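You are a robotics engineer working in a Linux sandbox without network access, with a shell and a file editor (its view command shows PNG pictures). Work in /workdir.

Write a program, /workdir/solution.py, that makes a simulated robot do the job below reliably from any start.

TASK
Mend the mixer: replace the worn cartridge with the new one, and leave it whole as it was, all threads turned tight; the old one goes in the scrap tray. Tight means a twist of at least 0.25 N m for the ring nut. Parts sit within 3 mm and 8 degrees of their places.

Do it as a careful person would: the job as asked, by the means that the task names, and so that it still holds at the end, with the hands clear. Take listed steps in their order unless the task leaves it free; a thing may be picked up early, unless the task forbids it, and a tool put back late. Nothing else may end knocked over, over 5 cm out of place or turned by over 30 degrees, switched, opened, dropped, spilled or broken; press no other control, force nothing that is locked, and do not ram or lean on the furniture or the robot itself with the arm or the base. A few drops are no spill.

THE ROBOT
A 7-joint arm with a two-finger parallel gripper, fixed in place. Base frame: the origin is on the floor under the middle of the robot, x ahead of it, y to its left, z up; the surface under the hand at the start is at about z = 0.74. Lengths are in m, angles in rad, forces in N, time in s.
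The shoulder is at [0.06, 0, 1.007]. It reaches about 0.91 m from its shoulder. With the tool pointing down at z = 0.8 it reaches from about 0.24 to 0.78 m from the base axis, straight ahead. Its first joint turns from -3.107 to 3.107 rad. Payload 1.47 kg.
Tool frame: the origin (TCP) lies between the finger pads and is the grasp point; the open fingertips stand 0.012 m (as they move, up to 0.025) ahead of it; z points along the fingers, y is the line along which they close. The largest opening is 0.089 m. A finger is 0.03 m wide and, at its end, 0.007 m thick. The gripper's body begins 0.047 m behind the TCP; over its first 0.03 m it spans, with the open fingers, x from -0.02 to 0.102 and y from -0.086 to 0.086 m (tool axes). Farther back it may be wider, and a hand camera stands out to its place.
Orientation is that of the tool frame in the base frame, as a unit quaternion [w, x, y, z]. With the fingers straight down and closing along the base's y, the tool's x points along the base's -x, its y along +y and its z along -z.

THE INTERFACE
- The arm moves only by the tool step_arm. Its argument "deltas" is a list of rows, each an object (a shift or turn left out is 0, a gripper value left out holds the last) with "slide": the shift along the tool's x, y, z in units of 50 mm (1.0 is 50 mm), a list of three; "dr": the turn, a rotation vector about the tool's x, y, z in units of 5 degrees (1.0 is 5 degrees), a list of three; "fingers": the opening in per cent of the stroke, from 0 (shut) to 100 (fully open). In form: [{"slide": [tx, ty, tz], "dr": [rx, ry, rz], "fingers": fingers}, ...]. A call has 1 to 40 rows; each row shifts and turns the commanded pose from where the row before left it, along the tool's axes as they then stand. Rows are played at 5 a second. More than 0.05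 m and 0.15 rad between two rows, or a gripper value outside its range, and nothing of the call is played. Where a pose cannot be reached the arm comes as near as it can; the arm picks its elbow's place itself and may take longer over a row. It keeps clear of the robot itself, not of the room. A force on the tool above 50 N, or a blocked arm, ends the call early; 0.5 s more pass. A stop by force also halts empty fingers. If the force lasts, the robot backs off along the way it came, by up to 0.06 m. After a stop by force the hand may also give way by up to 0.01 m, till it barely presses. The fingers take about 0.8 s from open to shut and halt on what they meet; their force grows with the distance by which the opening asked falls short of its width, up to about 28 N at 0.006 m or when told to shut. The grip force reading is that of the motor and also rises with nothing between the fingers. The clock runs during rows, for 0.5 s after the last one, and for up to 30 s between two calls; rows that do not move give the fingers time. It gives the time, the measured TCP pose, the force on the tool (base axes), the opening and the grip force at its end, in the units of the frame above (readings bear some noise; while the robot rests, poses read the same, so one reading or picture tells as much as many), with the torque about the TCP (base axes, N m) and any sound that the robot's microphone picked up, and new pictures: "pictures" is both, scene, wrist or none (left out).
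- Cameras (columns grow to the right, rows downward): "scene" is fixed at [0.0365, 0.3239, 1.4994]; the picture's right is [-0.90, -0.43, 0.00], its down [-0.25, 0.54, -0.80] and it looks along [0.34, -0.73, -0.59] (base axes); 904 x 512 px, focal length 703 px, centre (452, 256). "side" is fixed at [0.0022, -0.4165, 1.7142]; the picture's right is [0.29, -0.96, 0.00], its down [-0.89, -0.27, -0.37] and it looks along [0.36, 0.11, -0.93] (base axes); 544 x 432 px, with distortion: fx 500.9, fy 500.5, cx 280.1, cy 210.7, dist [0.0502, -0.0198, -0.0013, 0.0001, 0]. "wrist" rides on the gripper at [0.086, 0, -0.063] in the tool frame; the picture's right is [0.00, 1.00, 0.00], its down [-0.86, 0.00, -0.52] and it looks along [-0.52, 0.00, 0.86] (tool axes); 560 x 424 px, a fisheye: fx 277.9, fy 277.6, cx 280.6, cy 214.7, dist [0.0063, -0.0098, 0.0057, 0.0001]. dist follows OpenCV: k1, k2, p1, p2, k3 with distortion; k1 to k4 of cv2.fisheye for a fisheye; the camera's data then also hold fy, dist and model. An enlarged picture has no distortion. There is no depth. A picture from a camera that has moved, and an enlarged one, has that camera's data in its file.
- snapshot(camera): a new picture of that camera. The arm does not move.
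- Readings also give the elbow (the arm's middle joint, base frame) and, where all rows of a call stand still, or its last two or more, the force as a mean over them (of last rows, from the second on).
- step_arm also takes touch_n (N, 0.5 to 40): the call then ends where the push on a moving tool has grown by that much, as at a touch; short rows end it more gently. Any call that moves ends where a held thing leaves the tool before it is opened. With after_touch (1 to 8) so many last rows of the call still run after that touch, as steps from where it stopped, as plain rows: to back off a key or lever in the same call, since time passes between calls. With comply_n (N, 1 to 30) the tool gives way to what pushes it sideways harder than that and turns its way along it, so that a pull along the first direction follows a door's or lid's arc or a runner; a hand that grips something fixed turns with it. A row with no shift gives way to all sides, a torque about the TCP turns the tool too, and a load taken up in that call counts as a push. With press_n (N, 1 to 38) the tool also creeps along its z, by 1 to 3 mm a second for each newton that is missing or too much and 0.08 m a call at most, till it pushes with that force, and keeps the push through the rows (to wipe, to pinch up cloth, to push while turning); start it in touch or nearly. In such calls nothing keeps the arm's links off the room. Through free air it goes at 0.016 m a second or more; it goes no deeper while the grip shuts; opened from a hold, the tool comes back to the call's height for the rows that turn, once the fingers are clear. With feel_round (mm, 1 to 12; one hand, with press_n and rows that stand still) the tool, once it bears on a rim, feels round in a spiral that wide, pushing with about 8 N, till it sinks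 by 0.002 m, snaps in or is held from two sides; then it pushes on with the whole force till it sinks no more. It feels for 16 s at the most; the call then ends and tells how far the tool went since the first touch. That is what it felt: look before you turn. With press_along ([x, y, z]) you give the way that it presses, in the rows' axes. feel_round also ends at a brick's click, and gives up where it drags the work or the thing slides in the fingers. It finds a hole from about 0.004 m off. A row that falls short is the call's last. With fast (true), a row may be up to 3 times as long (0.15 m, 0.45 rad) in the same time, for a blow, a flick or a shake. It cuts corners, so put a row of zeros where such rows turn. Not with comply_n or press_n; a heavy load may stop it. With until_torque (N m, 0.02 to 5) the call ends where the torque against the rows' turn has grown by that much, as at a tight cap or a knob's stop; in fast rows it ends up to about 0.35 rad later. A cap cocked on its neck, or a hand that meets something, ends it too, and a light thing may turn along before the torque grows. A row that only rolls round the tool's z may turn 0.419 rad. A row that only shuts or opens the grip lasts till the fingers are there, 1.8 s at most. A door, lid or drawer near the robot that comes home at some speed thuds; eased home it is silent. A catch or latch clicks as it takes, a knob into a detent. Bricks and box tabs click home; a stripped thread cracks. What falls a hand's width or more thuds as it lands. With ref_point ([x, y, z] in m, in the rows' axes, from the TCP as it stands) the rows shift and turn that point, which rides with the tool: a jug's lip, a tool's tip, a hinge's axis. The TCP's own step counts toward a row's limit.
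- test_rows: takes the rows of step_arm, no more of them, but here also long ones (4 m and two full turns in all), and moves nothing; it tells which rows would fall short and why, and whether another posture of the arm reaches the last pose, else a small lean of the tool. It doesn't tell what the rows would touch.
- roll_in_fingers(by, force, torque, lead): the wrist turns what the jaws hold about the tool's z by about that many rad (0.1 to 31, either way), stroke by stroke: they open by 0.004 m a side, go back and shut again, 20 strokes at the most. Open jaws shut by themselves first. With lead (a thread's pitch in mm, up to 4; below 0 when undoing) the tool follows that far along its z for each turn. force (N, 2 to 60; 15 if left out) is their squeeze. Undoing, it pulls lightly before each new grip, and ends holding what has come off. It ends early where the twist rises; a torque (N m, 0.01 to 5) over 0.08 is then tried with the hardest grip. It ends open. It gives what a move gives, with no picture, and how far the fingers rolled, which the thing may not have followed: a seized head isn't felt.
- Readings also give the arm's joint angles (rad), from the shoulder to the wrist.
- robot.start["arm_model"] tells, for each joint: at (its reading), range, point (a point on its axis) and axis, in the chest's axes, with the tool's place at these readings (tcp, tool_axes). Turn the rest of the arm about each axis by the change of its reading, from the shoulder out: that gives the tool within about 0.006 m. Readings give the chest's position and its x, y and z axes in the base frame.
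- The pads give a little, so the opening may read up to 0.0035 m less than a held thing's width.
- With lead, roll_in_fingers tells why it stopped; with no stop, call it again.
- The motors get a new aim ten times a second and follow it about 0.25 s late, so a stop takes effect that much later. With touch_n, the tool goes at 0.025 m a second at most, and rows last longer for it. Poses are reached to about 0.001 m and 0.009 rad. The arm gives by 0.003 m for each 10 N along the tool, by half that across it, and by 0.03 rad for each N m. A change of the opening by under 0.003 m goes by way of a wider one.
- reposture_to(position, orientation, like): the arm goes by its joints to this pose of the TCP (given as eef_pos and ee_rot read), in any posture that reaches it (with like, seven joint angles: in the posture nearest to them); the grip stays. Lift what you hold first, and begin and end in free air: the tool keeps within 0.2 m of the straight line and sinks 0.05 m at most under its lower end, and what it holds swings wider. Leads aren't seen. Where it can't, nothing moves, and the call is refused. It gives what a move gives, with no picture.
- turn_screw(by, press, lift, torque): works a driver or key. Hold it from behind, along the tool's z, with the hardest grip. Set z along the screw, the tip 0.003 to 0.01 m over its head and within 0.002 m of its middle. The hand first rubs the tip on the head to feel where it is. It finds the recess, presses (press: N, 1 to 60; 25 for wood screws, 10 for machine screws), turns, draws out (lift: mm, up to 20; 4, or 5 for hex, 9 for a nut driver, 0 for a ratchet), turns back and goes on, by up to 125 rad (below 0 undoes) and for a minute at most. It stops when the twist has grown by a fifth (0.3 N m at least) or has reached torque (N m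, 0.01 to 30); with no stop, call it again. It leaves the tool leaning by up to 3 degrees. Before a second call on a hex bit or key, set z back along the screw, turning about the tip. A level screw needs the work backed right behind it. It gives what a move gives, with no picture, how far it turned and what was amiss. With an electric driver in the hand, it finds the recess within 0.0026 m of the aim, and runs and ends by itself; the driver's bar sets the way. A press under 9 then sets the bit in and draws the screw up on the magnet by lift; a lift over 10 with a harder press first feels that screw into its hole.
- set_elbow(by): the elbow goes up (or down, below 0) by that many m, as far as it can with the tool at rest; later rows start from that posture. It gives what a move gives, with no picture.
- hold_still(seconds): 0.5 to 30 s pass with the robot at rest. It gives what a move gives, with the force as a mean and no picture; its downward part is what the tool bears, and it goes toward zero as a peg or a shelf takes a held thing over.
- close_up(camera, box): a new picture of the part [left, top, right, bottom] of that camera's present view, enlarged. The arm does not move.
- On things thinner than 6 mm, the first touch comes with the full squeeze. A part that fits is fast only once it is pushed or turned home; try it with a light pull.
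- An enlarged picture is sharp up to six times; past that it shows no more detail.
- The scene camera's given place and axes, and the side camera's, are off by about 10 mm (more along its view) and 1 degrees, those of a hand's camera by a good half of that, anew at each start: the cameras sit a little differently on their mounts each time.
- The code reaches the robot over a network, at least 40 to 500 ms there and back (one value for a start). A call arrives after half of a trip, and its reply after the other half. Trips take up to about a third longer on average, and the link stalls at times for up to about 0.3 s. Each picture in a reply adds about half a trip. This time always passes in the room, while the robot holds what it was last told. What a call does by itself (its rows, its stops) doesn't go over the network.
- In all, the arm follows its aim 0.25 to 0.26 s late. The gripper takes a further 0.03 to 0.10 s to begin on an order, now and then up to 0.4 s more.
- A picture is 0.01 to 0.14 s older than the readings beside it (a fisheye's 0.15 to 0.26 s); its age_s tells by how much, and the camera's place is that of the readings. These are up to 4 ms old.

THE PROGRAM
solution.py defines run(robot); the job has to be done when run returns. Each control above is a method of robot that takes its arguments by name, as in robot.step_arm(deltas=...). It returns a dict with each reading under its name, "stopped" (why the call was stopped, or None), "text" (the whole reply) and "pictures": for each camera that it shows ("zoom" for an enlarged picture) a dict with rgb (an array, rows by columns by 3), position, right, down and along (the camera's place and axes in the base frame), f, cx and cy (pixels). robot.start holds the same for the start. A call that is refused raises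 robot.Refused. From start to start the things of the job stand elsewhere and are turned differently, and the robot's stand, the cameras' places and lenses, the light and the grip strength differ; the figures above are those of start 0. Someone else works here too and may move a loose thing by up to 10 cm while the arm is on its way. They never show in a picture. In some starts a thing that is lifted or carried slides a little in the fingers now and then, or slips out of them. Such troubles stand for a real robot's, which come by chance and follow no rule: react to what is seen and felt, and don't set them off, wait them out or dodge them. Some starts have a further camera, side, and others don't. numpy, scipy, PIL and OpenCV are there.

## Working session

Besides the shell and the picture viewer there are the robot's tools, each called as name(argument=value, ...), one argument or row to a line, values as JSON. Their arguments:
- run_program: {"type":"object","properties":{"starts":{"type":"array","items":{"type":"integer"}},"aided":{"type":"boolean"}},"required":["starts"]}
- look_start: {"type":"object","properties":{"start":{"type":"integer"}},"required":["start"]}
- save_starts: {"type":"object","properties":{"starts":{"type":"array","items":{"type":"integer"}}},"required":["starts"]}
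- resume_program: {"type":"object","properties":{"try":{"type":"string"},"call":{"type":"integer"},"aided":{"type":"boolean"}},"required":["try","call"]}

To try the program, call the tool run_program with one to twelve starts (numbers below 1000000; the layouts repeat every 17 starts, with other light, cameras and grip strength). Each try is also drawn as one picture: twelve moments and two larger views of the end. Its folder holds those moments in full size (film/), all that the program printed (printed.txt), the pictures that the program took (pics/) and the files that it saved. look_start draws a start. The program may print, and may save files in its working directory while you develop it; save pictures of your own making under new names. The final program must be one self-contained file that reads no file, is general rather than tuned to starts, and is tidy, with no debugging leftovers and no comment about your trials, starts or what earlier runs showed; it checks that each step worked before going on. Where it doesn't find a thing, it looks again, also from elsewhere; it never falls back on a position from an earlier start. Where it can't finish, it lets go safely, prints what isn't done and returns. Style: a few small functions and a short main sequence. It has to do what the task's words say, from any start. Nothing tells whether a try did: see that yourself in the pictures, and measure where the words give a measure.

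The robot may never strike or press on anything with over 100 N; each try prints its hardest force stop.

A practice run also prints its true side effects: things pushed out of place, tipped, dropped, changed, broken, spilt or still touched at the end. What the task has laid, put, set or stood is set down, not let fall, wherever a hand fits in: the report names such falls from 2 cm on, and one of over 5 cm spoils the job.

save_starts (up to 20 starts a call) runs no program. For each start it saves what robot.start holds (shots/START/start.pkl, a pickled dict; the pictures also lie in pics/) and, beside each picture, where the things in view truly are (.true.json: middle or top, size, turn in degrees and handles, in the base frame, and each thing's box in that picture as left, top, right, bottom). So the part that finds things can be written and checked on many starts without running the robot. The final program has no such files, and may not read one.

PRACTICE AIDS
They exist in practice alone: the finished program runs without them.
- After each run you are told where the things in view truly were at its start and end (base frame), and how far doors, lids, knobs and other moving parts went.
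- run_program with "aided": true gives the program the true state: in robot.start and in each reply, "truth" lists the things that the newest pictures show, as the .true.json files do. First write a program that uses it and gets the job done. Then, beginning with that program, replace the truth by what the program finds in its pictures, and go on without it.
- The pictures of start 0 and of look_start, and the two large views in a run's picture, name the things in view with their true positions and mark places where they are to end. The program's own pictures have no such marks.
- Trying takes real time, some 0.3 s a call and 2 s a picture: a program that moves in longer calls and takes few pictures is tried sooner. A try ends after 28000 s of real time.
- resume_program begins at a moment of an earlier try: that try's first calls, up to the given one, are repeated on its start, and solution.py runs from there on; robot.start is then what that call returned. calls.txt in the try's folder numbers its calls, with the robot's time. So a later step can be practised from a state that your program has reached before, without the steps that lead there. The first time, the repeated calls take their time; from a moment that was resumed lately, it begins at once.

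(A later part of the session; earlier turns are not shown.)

```bash
cd /workdir; cat src/a_head.py src/b_vision.py
```

```text
"""Replace the cartridge of a mixer tap.

Handle, dome and ring nut come off and are parked on the mat, the worn cartridge goes
into the scrap tray, the new one goes in, and the parts go back on in reverse order.
Lengths are in m and angles in rad; a yaw is the heading of a thing's (or the tool's) x.
"""
import re
from collections import namedtuple
from itertools import product

import cv2
import numpy as np
from scipy.optimize import least_squares
from scipy.spatial.transform import Rotation

UP = np.array([0.0, 0.0, 1.0])
TRIES = 6


class Setback(Exception):
    """Something did not work; the step may be tried again."""


def wrap(angle):
    return (angle + np.pi) % (2 * np.pi) - np.pi


def heading(yaw):
    return np.array([np.cos(yaw), np.sin(yaw), 0.0])


def turn(vector):
    return Rotation.from_rotvec(vector).as_matrix()


def apart(a, b):
    """Distance on the table's plane."""
    return np.linalg.norm((np.asarray(a) - b)[..., :2], axis=-1)


# ---------------------------------------------------------------- pictures

ANY = (-9, 9)
COLOURS = {  # bounds on the logarithms of red / blue, green / the other two, and brightness
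    "mat": ((-0.46, -0.16), (0.005, 0.13), (-1.5, -0.2)),
    "wood": ((0.28, 0.95), (-0.16, 0.19), ANY),
    "brass": ((0.7, 9), (0.2, 9), (-1.0, 9)),
    "gleam": ((0.15, 9), (0.065, 9), (-0.1, 9)),  # brass that mirrors a lamp
    "red": ((0.17, 9), (-9, -0.09), ANY),
    "blue": ((-9, -0.45), (-9, 0.06), ANY),
    "indigo": ((-9, -0.15), (-9, -0.035), ANY),
    "silver": ((-0.13, 0.2), (-0.06, 0.06), (-0.6, 9)),
}
SOFTNESS = (0.025, 0.01, 0.08)
MAT_RGB = np.array([0.42, 0.51, 0.56])  # as a share of white

# An outline is a level box with rounded corners (a circle by default) that has its colours
# inside, or with sign -1 outside.
Outline = namedtuple("Outline", "colours height radius box offset sign", defaults=((0, 0), (0, 0), 1))
Found = namedtuple("Found", "score place yaw")


class Pattern:
    """A thing's outlines in each of its postures, the width of the cells in which it is sought,
    and the turn after which it looks the same (0 if it is round)."""

    def __init__(self, postures, cell, period, least_score, yaw_steps=24):
        self.postures, self.cell, self.period = postures, cell, period
        self.least_score, self.yaw_steps = least_score, yaw_steps
        self.outlines = sum(postures, [])
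        self.size = max(np.hypot(*np.add(o.box, np.abs(o.offset))) + o.radius for o in self.outlines)


BOARD = Pattern([[Outline("wood", 0.012, 0.047), Outline("mat", 0.012, 0.052, sign=-1)]], 0.008, 0, 0.36)
DOT_HEIGHT = 0.0276
DOTS = Pattern([[Outline("red", DOT_HEIGHT, 0.0017, offset=(0, 0.004)),
                 Outline("indigo", DOT_HEIGHT, 0.0017, offset=(0, -0.004))]], 0.0008, 2 * np.pi, 0.55)
DOME_TOP = Pattern([[Outline("silver", 0.0295, 0.014, sign=-1),
                     Outline("silver", 0.023, 0.0255)]], 0.0012, 0, 0.5)
NUT_TOP = Pattern([[Outline("brass gleam", 0.017, 0.013, sign=-1),
                    Outline("brass gleam", 0.017, 0.024)]], 0.0012, 0, 0.5)
NEW_BODY = Pattern([[Outline("blue", 0.002, 0.0175), Outline("silver", 0.040, 0.012),
                     Outline("silver", 0.057, 0.012)]], 0.0012, 0, 0.27)
WORN_BODY = Pattern([[Outline("wood", 0.002, 0.0175), Outline("wood", 0.040, 0.0175)]], 0.0012, 0, 0.3)
TRAY_RIM = Pattern([[Outline("red", 0.028, 0.01, box=(0.035, 0.045))]], 0.002, np.pi, 0.4)
ON_ITS_SIDE = [[Outline("silver", 0.036, 0.003, box=(0.0105, 0.013), offset=(0.014, 0)),  # its top along x
                Outline("silver", 0.023, 0.0025, box=(0, 0.016), offset=(0.021, side * 0.038)),
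                Outline("silver", 0.016, 0.0025, box=(0, 0.016), offset=(0.021, side * 0.070))]
               for side in (1, -1)]
UPSIDE_DOWN = [[Outline("silver", 0.029, 0.0185),
                Outline("silver", 0.005, 0.008, box=(0, 0.026), offset=(0, 0.055))]]
HUB_AND_LEVER = Pattern(ON_ITS_SIDE + UPSIDE_DOWN, 0.002, 2 * np.pi, 0.6, yaw_steps=90)


def grid(centre, half, cell):
    """A level square of points round a centre; its rows go along y, its columns along x."""
    n = int(np.ceil(half / cell))
    x, y = np.meshgrid(*[np.arange(-n, n + 1) * cell] * 2)
    return centre + np.dstack([x, y, np.zeros_like(x)])


def project(camera, points):
    """The pixels at which a camera shows points of the base frame."""
    x, y, z = ((points - camera["position"]) @ camera[axis] for axis in ("right", "down", "along"))
    k = camera.get("dist")
    if camera.get("model") == "fisheye":
        r = np.hypot(x, y) + 1e-9
        angle = np.arctan2(r, z)
        scale = angle * np.polyval([*k[3::-1], 1], angle ** 2) / r
    else:
        scale = 1 / np.maximum(z, 1e-3)
        if k is not None:
            scale = scale * np.polyval([k[1], k[0], 1], np.minimum((x * x + y * y) * scale ** 2, 1))
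    return np.stack([camera["cx"] + camera["f"] * x * scale,
                     camera["cy"] + camera.get("fy", camera["f"]) * y * scale], -1)


def resample(camera, image, points):
    """An image's values at a 2-d array of points; NaN where they lie outside of it."""
    pixels = (project(camera, points) - 0.5).astype(np.float32)
    return cv2.remap(image, pixels, None, cv2.INTER_LINEAR, borderValue=(np.nan,) * 3)


def brightest_white(rgb):
    """The colour of the picture's brightest fifth, which is taken to be white."""
    pixels = rgb[::3, ::3].reshape(-1, 3).astype(float)
    pixels = pixels[pixels.max(1) < 250]
    level = pixels.min(1)
    return np.median(pixels[level >= np.percentile(level, 80)], 0)


class View:
    """A picture with its colours balanced."""

    def __init__(self, camera, white=None):
        self.camera = camera
        self.rgb = cv2.GaussianBlur(camera["rgb"].astype(np.float32), (0, 0), 0.8)
        white = brightest_white(camera["rgb"]) if white is None else white
        r, g, b = np.log(self.rgb / white + 0.03).astype(np.float32).transpose(2, 0, 1)
        self.tones = np.dstack([r - b, g - (r + b) / 2, (r + g + b) / 3])

    def shows(self, colours, points):
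        """How well each point has one of the named colours, from 0 to 1; 0 outside the picture."""
        tones = resample(self.camera, self.tones, points)[:, :, None]
        low, high = np.moveaxis([COLOURS[name] for name in colours.split()], -1, 0)
        inside = (np.minimum(tones - low, high - tones) / SOFTNESS).min(-1).max(-1)
        return np.nan_to_num(0.5 + 0.5 * np.tanh(inside / 2)).astype(np.float32)

    def match(self, pattern, near, reach, cell, soft, yaws, allowed):
        """The best fit of a pattern whose foot stands level with near and within reach of it."""
        places, patch = grid(near, reach, cell), grid(np.zeros(3), pattern.size + 3 * soft, cell)
        half = (len(places) + len(patch) - 2.5) / 2 * cell
        plans = {o: self.shows(o.colours, grid(near + o.height * UP, half, cell)) for o in pattern.outlines}
        best, mask = Found(0, near, 0), allowed(places)
        for posture, yaw in product(pattern.postures, yaws):
            local = (patch @ turn(yaw * UP))[..., :2]
            fits = [cv2.matchTemplate(plans[o], edge_filter(o, local, soft), cv2.TM_CCORR) for o in posture]
            scores = mask * np.prod(np.maximum(fits, 0), 0) ** (1 / len(fits))
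            if scores.max() > best.score:
                best = Found(scores.max(), places.reshape(-1, 3)[scores.argmax()], yaw)
        return best

    def find(self, pattern, near, reach, allowed=lambda places: 1):
        """Where a pattern is, sought first roughly and then finely; None if it is not there."""
        cell, steps = pattern.cell, pattern.yaw_steps
        yaws = np.arange(steps) * pattern.period / steps if pattern.period else [0]
        rough = self.match(pattern, near, reach, cell, 1.5 * cell, yaws, allowed)
        if rough.score < pattern.least_score:
            return None
        yaws = rough.yaw + np.linspace(-1, 1, 1000 // steps) * pattern.period / steps if pattern.period else [0]
        fine = self.match(pattern, rough.place, 2 * cell, cell / 8, cell, yaws, allowed)
        return fine._replace(score=rough.score)


def box_distance(points, half):
    """Signed distance of 2-d points from the edge of a box round the origin."""
    beyond = np.abs(points) - half
    return np.linalg.norm(np.maximum(beyond, 0), axis=-1) + np.minimum(beyond.max(-1), 0)


def edge_filter(outline, points, soft):
    """Weights that give the mean just inside an outline less the mean just outside it."""
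    depth = outline.sign * (outline.radius - box_distance(points - outline.offset, outline.box)) / soft
    weights = depth * np.exp(-depth ** 2 / 2)
    inner, outer = np.maximum(weights, 0), np.maximum(-weights, 0)
    return (inner / inner.sum() - outer / outer.sum()).astype(np.float32)


def cartridge_yaw(view, foot):
    """The heading of the two white marks on the new cartridge's shoulder; None if none shows."""
    angles = np.radians(np.arange(360))
    ring = np.array([[foot + r * heading(a) + 0.040 * UP for a in angles] for r in (0.0140, 0.0148, 0.0156)])
    blue = view.shows("blue", ring).mean(0)
    blue = np.mean([np.roll(blue, shift) for shift in range(-4, 5)], 0)
    marks = np.maximum(np.minimum(np.roll(blue, 12), np.roll(blue, -12)) - blue, 0).reshape(2, 180).sum(0)
    weights = marks * (np.abs(wrap(2 * (angles[:180] - angles[marks.argmax()]))) < 0.3)
    return np.angle(weights @ np.exp(2j * angles[:180])) / 2 if marks.max() > 0.2 else None
```

```bash
cd /workdir; cat src/c_arm.py src/d_bench.py
```

```text
# ---------------------------------------------------------------- the arm and its camera

SHOULDER = np.array([0.06, 0.0, 0.0])
FULL_OPENING = 0.0889
ROLL_LIMIT = 2.7
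EASY_REACH, REACH = 0.685, 0.713  # with the tool pointing down: high over the mat, and just over it


def down(yaw, lean=0.0):
    """The orientation of the tool pointing down, or leaning so that its camera side rises."""
    return turn(yaw * UP) @ turn([0, -lean, 0]) @ np.diag([1.0, -1.0, -1.0])


def yaw_of(rot):
    return np.arctan2(rot[1, 0] + rot[0, 1], rot[0, 0] - rot[1, 1])


def bearing(place):
    """The heading of a place from the shoulder."""
    return np.arctan2(place[..., 1], place[..., 0] - SHOULDER[0])


def roll_at(place, yaw):
    """The angle of the last joint with the elbow up and the tool pointing down."""
    return wrap(bearing(place) - yaw)


def tip_length(opening):
    """How far the fingertips stand ahead of the TCP."""
    return np.sqrt(0.055 ** 2 - (opening / 2 - 0.009) ** 2) - 0.030


def row(start, end):
    """The row of step_arm that leads from one pose to another."""
    (pos, rot), (to_pos, to_rot) = start, end
    return {"slide": (rot.T @ (to_pos - pos) / 0.05).tolist(),
            "dr": (Rotation.from_matrix(rot.T @ to_rot).as_rotvec(degrees=True) / 5).tolist()}


class Arm:
    """Moves in the base frame, with the tool pointing down unless a lean is set."""

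    def __init__(self, robot):
        self.robot, self.now = robot, robot.start
        self.aim = self.pos, self.rot  # estimate of the pose that the robot was last told
        self.grip, self.lean = None, 0.0
        self.snapped = False  # whether the latest snap or pop heard was a snap

    @property
    def pos(self):
        return np.array(self.now["eef_pos"])

    @property
    def rot(self):
        return Rotation.from_quat(np.roll(self.now["ee_rot"], -1)).as_matrix()

    @property
    def yaw(self):
        return yaw_of(self.aim[1])

    def reachable(self, pos):
        """The point itself, or the highest one below it that the tool can reach."""
        level = self.robot.start["chest position"][2] - 0.247
        room = np.sqrt(max(0.644 ** 2 - (apart(pos, SHOULDER) - 0.076) ** 2, 0.05 ** 2))
        return np.array([pos[0], pos[1], min(pos[2], level + room)])

    def play(self, rows, **options):
        """Play rows; tells whether they ran to their end."""
        for first in range(0, len(rows), 40):
            self.now = self.robot.step_arm(deltas=rows[first:first + 40], **options)
            for sound in re.findall("snap|pop", str(self.now.get("heard"))):
                self.snapped = sound == "snap"
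            if self.now["stopped"]:
                break
        pos, rot = self.aim
        trust = 1 if self.now["stopped"] or "press_n" in options or np.linalg.norm(self.pos - pos) > 0.003 else 0.5
        self.aim = (pos + trust * (self.pos - pos),
                    rot @ turn(trust * Rotation.from_matrix(rot.T @ self.rot).as_rotvec()))
        if self.grip and self.now["opening"] < self.grip.part.width - 0.005:
            part, self.grip = self.grip.part, None
            raise Setback(f"the {part.name} slipped out of the fingers")
        return not self.now["stopped"]

    def move(self, pos, yaw=None, step=0.03, **options):
        """Move in a line, rolling the way that keeps the last joint in its range."""
        start, rot = self.aim
        yaw = self.yaw if yaw is None else yaw
        roll = self.now["joint angles"][6]
        roll += wrap(roll_at(start, self.yaw) - roll)
        swing = wrap(bearing(pos) - bearing(start)) + roll - roll_at(pos, yaw)
        tilt = Rotation.from_matrix(rot @ down(self.yaw, self.lean).T).as_rotvec()
        count = int(max(np.linalg.norm(pos - start) / step, (abs(swing) + np.linalg.norm(tilt)) / 0.135)) + 1
        poses = [self.aim] + [(self.reachable(start + t * (pos - start)),
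                               turn((1 - t) * tilt) @ down(self.yaw + t * swing, self.lean))
                              for t in np.arange(1, count + 1) / count]
        if max(np.linalg.norm(b[0] - a[0]) for a, b in zip(poses, poses[1:])) > 0.049 and step > 0.002:
            return self.move(pos, yaw, step / 2, **options)
        self.aim = poses[-1]
        return self.play([row(a, b) for a, b in zip(poses, poses[1:])], **options)

    def go(self, pos, yaw=None, step=None):
        """Move through free air, gently when carrying, and make sure of having arrived."""
        yaw = self.yaw if yaw is None else yaw
        step = step or (0.012 if self.grip else 0.03)
        for _ in range(3):
            if not self.move(pos, yaw, step) and "left the tool" not in self.now["stopped"]:
                break
            if np.linalg.norm(self.pos - self.reachable(pos)) < 0.007 and abs(wrap(yaw_of(self.rot) - yaw)) < 0.05:
                return
        raise Setback(f"the hand did not get to {np.round(pos, 3)}")

    def settle(self, pos, yaw=None, within=0.0007):
        """Go to a pose and correct what is left of the error sideways."""
        yaw = self.yaw if yaw is None else yaw
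        for _ in range(20):
            self.go(pos, yaw)
            if apart(self.pos, pos) < within:
                return

    def level(self, z):
        """The point at a height over or under the tool."""
        return np.array([*self.aim[0][:2], z])

    def lower(self, z, force):
        """Go down until the tool bears on something with a force; False if it gets to z instead."""
        for _ in range(TRIES):
            self.move(self.level(z), step=0.002, touch_n=5)
            if self.pos[2] < z + 0.002:
                return False
            self.play([{}] * 6, press_n=force)
            if self.now["force"][2] > force / 2:
                return True
        return False

    def spin(self, angle, rise=0.0, step=0.3, **options):
        """Roll the tool, clockwise as seen from above; tells whether it went all the way."""
        count = int(np.ceil(abs(angle) / step))
        pos, rot = self.aim
        self.aim = pos + rise * UP, rot @ turn(angle * UP)
        return self.play([row((pos, rot), (pos + rise / count * UP, rot @ turn(angle / count * UP)))] * count,
                         **options)

    def rock(self, middle, reaches):
        """Move to and fro along the tool's y; gives the middle between the places reached."""
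        across, ends = heading(self.yaw + np.pi / 2), []
        for count, reach in enumerate(reaches):
            self.move(middle + (-1) ** count * reach * across, step=0.004)
            ends.append((self.pos - middle) @ across)
        self.move(middle)
        return middle + np.mean(ends) * across

    def fingers(self, opening):
        """Shut or open the fingers, which lets go of what they held; gives the opening reached."""
        self.grip = None
        self.play([{"fingers": min(100, 100 * opening / FULL_OPENING)}, {}, {}])
        return self.now["opening"]

    def raise_elbow(self):
        """Bring the elbow back over the arm if it has swung aside, where it would cost reach."""
        if abs(self.now["joint angles"][2]) > 0.5:
            like = [float(bearing(self.pos)), 0.2, 0, 1.6, 0, 1.4, float(roll_at(self.pos, self.yaw))]
            try:
                self.now = self.robot.reposture_to(position=self.now["eef_pos"],
                                                   orientation=self.now["ee_rot"], like=like)
                self.aim = self.pos, self.rot
            except self.robot.Refused:
                pass


def corrected(camera, rot, error):
    """A hand camera's data with the error of its mount (shift and turn, tool axes) taken out."""
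    twist = turn(rot @ error[3:])
    axes = {axis: twist @ camera[axis] for axis in ("right", "down", "along")}
    return dict(camera, position=camera["position"] + rot @ error[:3], **axes)


class Eye:
    """The wrist camera."""

    def __init__(self, arm):
        self.arm, self.white, self.error = arm, None, np.zeros(6)
        self.first = arm.now["pictures"]["wrist"], arm.pos, arm.rot

    def look(self, point=None, radius=None):
        """A new picture: the whole of it, or enlarged round a point."""
        arm = self.arm
        arm.play([{}])
        if point is None:
            camera = arm.robot.snapshot(camera="wrist")["pictures"]["wrist"]
        else:
            camera = arm.robot.close_up(camera="wrist", box=self.box(point, radius))["pictures"]["zoom"]
        return View(corrected(camera, arm.rot, self.error), self.white)

    def box(self, point, radius):
        """The part of the present picture that shows the surroundings of a point."""
        camera, pos, rot = self.first
        point = pos + rot @ self.arm.rot.T @ (point - self.arm.pos)
        size = np.array(camera["rgb"].shape[1::-1])
        half = int(np.clip(camera["f"] * radius / np.linalg.norm(point - camera["position"]), 45, 160))
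        centre = np.clip(project(camera, point).astype(int), half, size - half)
        return [*(centre - half).tolist(), *(centre + half).tolist()]

    def balance(self, view, mixer):
        """Take the colour balance from the mat round the mixer."""
        points = grid(mixer, 0.15, 0.005)
        colours = resample(view.camera, view.rgb, points)[apart(points, mixer) > 0.07]
        self.white = np.nanmedian(colours, 0) / MAT_RGB


# ---------------------------------------------------------------- the parts and the bench

# width: between the fingers; hold: height of the fingertips over the part's foot when gripped;
# seat, rim: height of its foot over the table when fitted, and where it can first meet the mixer;
# top, probe: height at which fingertips of that opening meet the fitted part;
# flats: the turn between two ways of gripping it (0 if it is round).
Part = namedtuple("Part", "name pattern width hold seat rim top probe flats radius height lever")
HANDLE = Part("handle", DOTS, 0.0375, 0.004, 0.120, 0.138, 0.1467, 0, np.pi, 0.019, 0.035, 0.072)
DOME = Part("dome", DOME_TOP, 0.0545, 0.003, 0.088, 0.106, 0.1167, 0.03, 0, 0.028, 0.029, 0)
NUT = Part("ring nut", NUT_TOP, 0.048, 0.003, 0.089, 0.106, 0.106, 0.03, 0, 0.024, 0.017, 0)
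WORN = Part("worn cartridge", WORN_BODY, 0.0238, 0.0425, 0.063, 0.101, 0.138, 0, 0, 0.018, 0.075, 0)
NEW = Part("new cartridge", NEW_BODY, 0.009, 0.059, 0.063, 0.101, 0.138, 0, np.pi / 2, 0.018, 0.075, 0)
TOPPLED = HANDLE._replace(name="toppled handle", pattern=HUB_AND_LEVER, hold=0.012, lever=0)

TABLE_GUESS = 0.74
TRAVEL_HEIGHT, SURVEY_HEIGHT = 0.22, 0.28  # of the TCP over the table
FINGER_PLAY = 0.018  # how much wider than a part the fingers open
SLIDE_ROOM = 0.016  # how far a part may have slid down in the fingers
LOW, WALL = 0.035, 9.0  # heights taken for unknown things on the mat and beside it
ALL_YAWS = np.arange(16) * np.pi / 8


def footprint(place, yaw, radius, length, top):
    """Points round a disc that is drawn out along a heading, each with the height of its top."""
    points = [place + along * heading(yaw) + radius * heading(angle)
              for along in np.arange(0, length + 0.01, 0.012) for angle in ALL_YAWS]
    return np.array(points) * [1, 1, 0] + top * UP


def hand_boxes(part):
    """Fingers, knuckles and body of the hand at a part: underside, middle along x, half sizes."""
    half = (part.width + FINGER_PLAY) / 2
    return [(part.hold, 0, (0.016, half + 0.02)),
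            (part.hold + 0.03, 0, (0.022, half + 0.04)),
            (part.hold + 0.066, 0.033, (0.077, 0.086))]


def clearance(points, boxes, places, yaw):
    """At each place, the least distance of some boxes from the points that stand as high as they."""
    room = np.full(len(places), 1.0)
    for underside, middle, half in boxes:
        local = (points[points[:, 2] > underside] - places[:, None]) @ turn(yaw * UP)
        room = np.minimum(room, box_distance(local[..., :2] - (middle, 0), half).min(1, initial=1))
    return room


def beyond_hull(mask, sweep):
    """How many cells each cell lies outside the convex hull of a mask that is swept along a vector."""
    points, outside = cv2.findNonZero(mask.astype(np.uint8)), np.ones(mask.shape, np.uint8)
    cv2.fillConvexPoly(outside, cv2.convexHull(np.vstack([points, points + sweep]).astype(np.int32)), 0)
    return cv2.distanceTransform(outside, cv2.DIST_L2, 5)


class Bench:
    """What stands where: the mixer, the mat, the tray and the parts on the mat."""

    def __init__(self, mixer, yaw, views):
        self.mixer, self.yaw = mixer, yaw
        self.away = heading(yaw + np.pi / 2) * np.sign(mixer @ heading(yaw + np.pi / 2))  # across the table
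        self.tray, self.lying, self.failed_yaws = None, {}, []
        cells = grid(mixer, 0.42, 0.005)
        mat = np.max([view.shows("mat", cells) for view in views], 0) > 0.5
        mat = cv2.morphologyEx(cv2.medianBlur(mat.astype(np.uint8), 3), cv2.MORPH_OPEN, np.ones((3, 3)))
        labels = cv2.connectedComponents(mat, connectivity=4)[1]
        near = labels[(apart(cells, mixer) < 0.14) & (mat > 0)]
        if near.size < 500:
            raise Setback("the mat round the mixer was not seen")
        mat = (labels == np.bincount(near).argmax()) & (apart(cells, mixer) > 0.06)
        self.beyond = beyond_hull(mat, np.zeros(2)) * 0.005
        walls = np.abs(beyond_hull(mat, -len(mat) * self.away[:2]) * 0.005 - 0.034) < 0.007  # open toward the robot
        cells, mat, beyond, walls = (plan[::2, ::2] for plan in (cells, mat, self.beyond, walls))
        self.spots, cells = cells[mat], cells * [1, 1, 0]
        self.obstacles = np.vstack([cells[~mat & (beyond < 0.012)] + LOW * UP, cells[walls] + WALL * UP,
                                    footprint(mixer, yaw, 0.028, 0, WORN.top),
                                    footprint(mixer, yaw, 0.013, 0.1, 0.1)])

    def on_mat(self, places, margin):
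        """Whether places lie on the mat, or within a margin of it, and clear of the mixer."""
        index = np.rint((places - self.mixer) / 0.005).astype(int) + len(self.beyond) // 2
        index = np.clip(index, 0, len(self.beyond) - 1)
        return (self.beyond[index[..., 1], index[..., 0]] < margin) & (apart(places, self.mixer) > 0.045)

    def best_pose(self, part, boxes, places, yaws, costs=0):
        """The place and tool yaw, out of some, that leave most room, and that room."""
        others = [footprint(found.place, found.yaw, other.radius, other.lever, other.height)
                  for other, found in {WORN: self.tray, **self.lying}.items() if found and other is not part]
        points, poses = np.vstack([self.obstacles, *others]), []
        for yaw in yaws:
            room = clearance(points, boxes, places, yaw)
            roll = np.maximum(np.abs(roll_at(places, yaw)), abs(roll_at(self.mixer, yaw)))
            failures = sum(np.cos(yaw - other) > 0.6 for other in self.failed_yaws)
            worth = np.minimum(room, 0.015) + 10 * np.minimum(room, 0) - costs - 0.02 * failures \
                - 0.001 * roll - 10 * (roll > ROLL_LIMIT)
            best = worth.argmax()
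            poses.append((worth[best], places[best], yaw, room[best]))
        return max(poses, key=lambda pose: pose[0])[1:]

    def grip_pose(self, part, found):
        """Where to grip a part on the mat."""
        yaws = found.yaw + np.arange(0, 6.2, part.flats) if part.flats else ALL_YAWS
        if part is HANDLE:
            yaws = [yaw for yaw in yaws if abs(roll_at(self.mixer, self.yaw + yaw - found.yaw)) < ROLL_LIMIT]
        return self.best_pose(part, hand_boxes(part), found.place[None], yaws)[:2]

    def spot_costs(self, farthest):
        """Spots are better near the mixer, back from the table's edge, and well within reach."""
        reach, depth = apart(self.spots, SHOULDER), self.spots @ self.away
        return 0.02 * apart(self.spots, self.mixer) + 0.2 * np.maximum(depth.min() + 0.11 - depth, 0) \
            + np.abs(reach - np.clip(reach, 0.33, farthest)) + 10 * (reach > EASY_REACH)

    def parking_boxes(self, grip):
        part = grip.part
        own = (0, np.cos(grip.yaw) * part.lever / 2, (part.radius + part.lever / 2, part.radius))
        return hand_boxes(part) + [own]

    def parking_pose(self, grip):
        """A free spot for the held part."""
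        return self.best_pose(grip.part, self.parking_boxes(grip), self.spots, ALL_YAWS, self.spot_costs(0.66))[:2]

    def still_free(self, view, grip, place, yaw):
        """Whether a picture shows room at a parking spot; if it doesn't, the spot is given up."""
        cells = grid(place, 0.06 + grip.part.lever / 2, 0.005)
        tops = cells * [1, 1, 0] + LOW * UP
        taken = view.shows("blue red" if grip.part is HANDLE else "blue red brass gleam silver", cells) > 0.7
        taken = cv2.erode(taken.astype(np.uint8), np.ones((2, 2))) > 0
        free = clearance(tops[taken], self.parking_boxes(grip), place[None], yaw)[0] > -0.002
        self.spots = self.spots[free | (apart(self.spots, place) > 0.04)]
        return free

    def turning_pose(self):
        """A spot with room for the hand to lean toward the robot, and then far away from it."""
        boxes = [(0, -0.01, (0.045, 0.085)), (0.04, 0.075, (0.075, 0.04)),
                 (0.04, -0.08, (0.08, 0.075)), (0.09, -0.15, (0.15, 0.055))]
        yaws = [yaw for yaw in ALL_YAWS if abs(roll_at(self.mixer, yaw)) > 1.2]
        return self.best_pose(TOPPLED, boxes, self.spots, yaws, self.spot_costs(0.55))[:2]

    def tray_pose(self, tray):
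        """Where to stand the worn cartridge in the tray."""
        shifts = grid(np.zeros(3), 1, 0.5).reshape(-1, 3) * [0.012, 0.022, 0]
        places = tray.place + shifts @ turn(-tray.yaw * UP)
        costs = 0.05 * apart(places, tray.place) + np.maximum(apart(places, SHOULDER) - 0.69, 0)
        return self.best_pose(WORN, hand_boxes(WORN), places, ALL_YAWS, costs)[:2]


def mixer_guesses(pictures):
    """Places where the cameras show a wooden board on the mat, the best agreed on first."""
    centre = SHOULDER + TABLE_GUESS * UP
    finds = [View(camera).find(BOARD, centre, 0.75, lambda places: apart(places, centre) < 0.75)
             for camera in pictures]
    finds = [found for found in finds if found]
    finds.sort(key=lambda a: -a.score - sum(b.score for b in finds if apart(a.place, b.place) < 0.07))
    return [found.place for found in finds]


def find_mixer(arm, eye):
    """Bring the hand over the mixer and give its rough place."""
    pictures = list(arm.robot.start["pictures"].values())
    for direction in (0, 0.7, 1.4, -0.7, -1.4, None):
        for guess in mixer_guesses(pictures):
            arm.raise_elbow()
            arm.go(guess - 0.05 * heading(bearing(guess)) + (SURVEY_HEIGHT + 0.03) * UP, bearing(guess))
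            view = eye.look()
            board = view.find(BOARD, guess, 0.1)
            if board:
                eye.balance(view, board.place)
                foot = board.place + HANDLE.seat * UP
                handle = eye.look(foot + DOT_HEIGHT * UP, 0.08).find(DOTS, foot, 0.06)
                if handle:
                    return handle.place - HANDLE.seat * UP
                eye.white = None
        if direction is not None:
            arm.go(SHOULDER + 0.36 * heading(direction) + (TABLE_GUESS + 0.38) * UP, direction)
            pictures = [eye.look().camera, arm.robot.snapshot(camera="scene")["pictures"]["scene"]]
    raise Setback("the mixer was not found")


def dots_of(mixer, yaw):
    """The red and the blue dot of the fitted handle."""
    middle = mixer + (HANDLE.seat + DOT_HEIGHT) * UP
    return middle + np.outer([1, -1], 0.004 * heading(yaw + np.pi / 2))


def calibrate(sightings, guess, height_doubt):
    """The camera's error, and the mixer's place and yaw, that explain sightings of the dots."""
    def misses(x):
        dots, out = dots_of(x[6:9], x[9]), []
        for camera, rot, seen in sightings:
            scale = np.linalg.norm(dots[0] - camera["position"]) / camera["f"]
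            out.append((project(corrected(camera, rot, x[:6]), dots) - project(camera, seen)) * scale)
        return np.r_[np.ravel(out) / 0.0002, x[:3] / 0.006, x[3:6] / 0.01, (x[8] - guess[2]) / height_doubt]

    red, blue = sightings[0][2]
    start = [*np.zeros(6), *guess, np.arctan2(*(red - blue)[1::-1]) - np.pi / 2]
    fit = least_squares(misses, start, loss="soft_l1", f_scale=2, x_scale=0.001)
    if np.median(np.abs(fit.fun)) > 2:
        raise Setback("the pictures of the handle do not agree")
    return fit.x[:6], fit.x[6:9], fit.x[9]


def feel_top(arm, mixer, part, force=10, seconds=0):
    """Press the fingertips on the mixer; gives how much higher they stop than on a fitted part."""
    arm.fingers(part.probe)
    expected = mixer + (part.top + tip_length(part.probe)) * UP
    arm.settle(expected + 0.04 * UP)
    touched = arm.lower(expected[2] - 0.016, 10)
    excess = arm.pos[2] - expected[2]
    if touched and seconds:
        arm.play([{}] * 5 * seconds, press_n=force)
    arm.go(expected + 0.04 * UP, step=0.01)
    return excess if touched else -np.inf


def survey(arm, eye):
    """Find the mixer, calibrate the wrist camera on its handle, and map the mat."""
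    eye.error, eye.white = np.zeros(6), None
    guess = find_mixer(arm, eye)
    arm.raise_elbow()
    sightings, wide = [], []
    for roll, height in [(roll, SURVEY_HEIGHT) for roll in (2.3, 0.8, -0.8, -2.3)] \
            + [(roll, TRAVEL_HEIGHT - 0.015) for roll in (-2.0, 0, 2.0)]:
        arm.go(guess + height * UP, bearing(guess) - roll)
        view = eye.look(dots_of(guess, 0)[0], 0.04)
        handle = view.find(DOTS, guess + HANDLE.seat * UP, 0.035)
        if handle:
            sightings.append((view.camera, arm.rot, dots_of(handle.place - HANDLE.seat * UP, handle.yaw)))
        if height == SURVEY_HEIGHT:
            wide.append((eye.look().camera, arm.rot))
    if len(sightings) < 5:
        raise Setback("the handle was not seen from enough sides")
    _, mixer, _ = calibrate(sightings, guess, 0.01)
    excess = feel_top(arm, mixer, HANDLE)
    if np.isinf(excess):
        raise Setback("the handle was not felt")
    eye.error, mixer, yaw = calibrate(sightings, mixer + excess * UP, 0.0001)
    views = [View(corrected(camera, rot, eye.error), eye.white) for camera, rot in wide]
    bench = Bench(mixer, yaw, views)
    bench.tray = best_find(bench, views, TRAY_RIM)
    bench.lying[NEW] = best_find(bench, views, NEW_BODY)
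    return bench


def find_on_mat(bench, view, pattern, near, reach, margin=0.1):
    """A thing on or beside the mat, within reach of a place; None if the picture doesn't show it."""
    found = view.find(pattern, near, reach, lambda places: bench.on_mat(places, margin))
    if found and pattern is NEW_BODY:
        yaw = cartridge_yaw(view, found.place)
        return None if yaw is None else found._replace(yaw=yaw)
    return found


def best_find(bench, views, pattern, margin=0.03):
    """The clearest sight of a thing anywhere on the mat in some pictures, or None."""
    low, high = bench.spots.min(0), bench.spots.max(0)
    reach = (high - low).max() / 2 + margin
    finds = [find_on_mat(bench, view, pattern, (low + high) / 2, reach, margin) for view in views]
    return max(filter(None, finds), key=lambda found: found.score, default=None)
```

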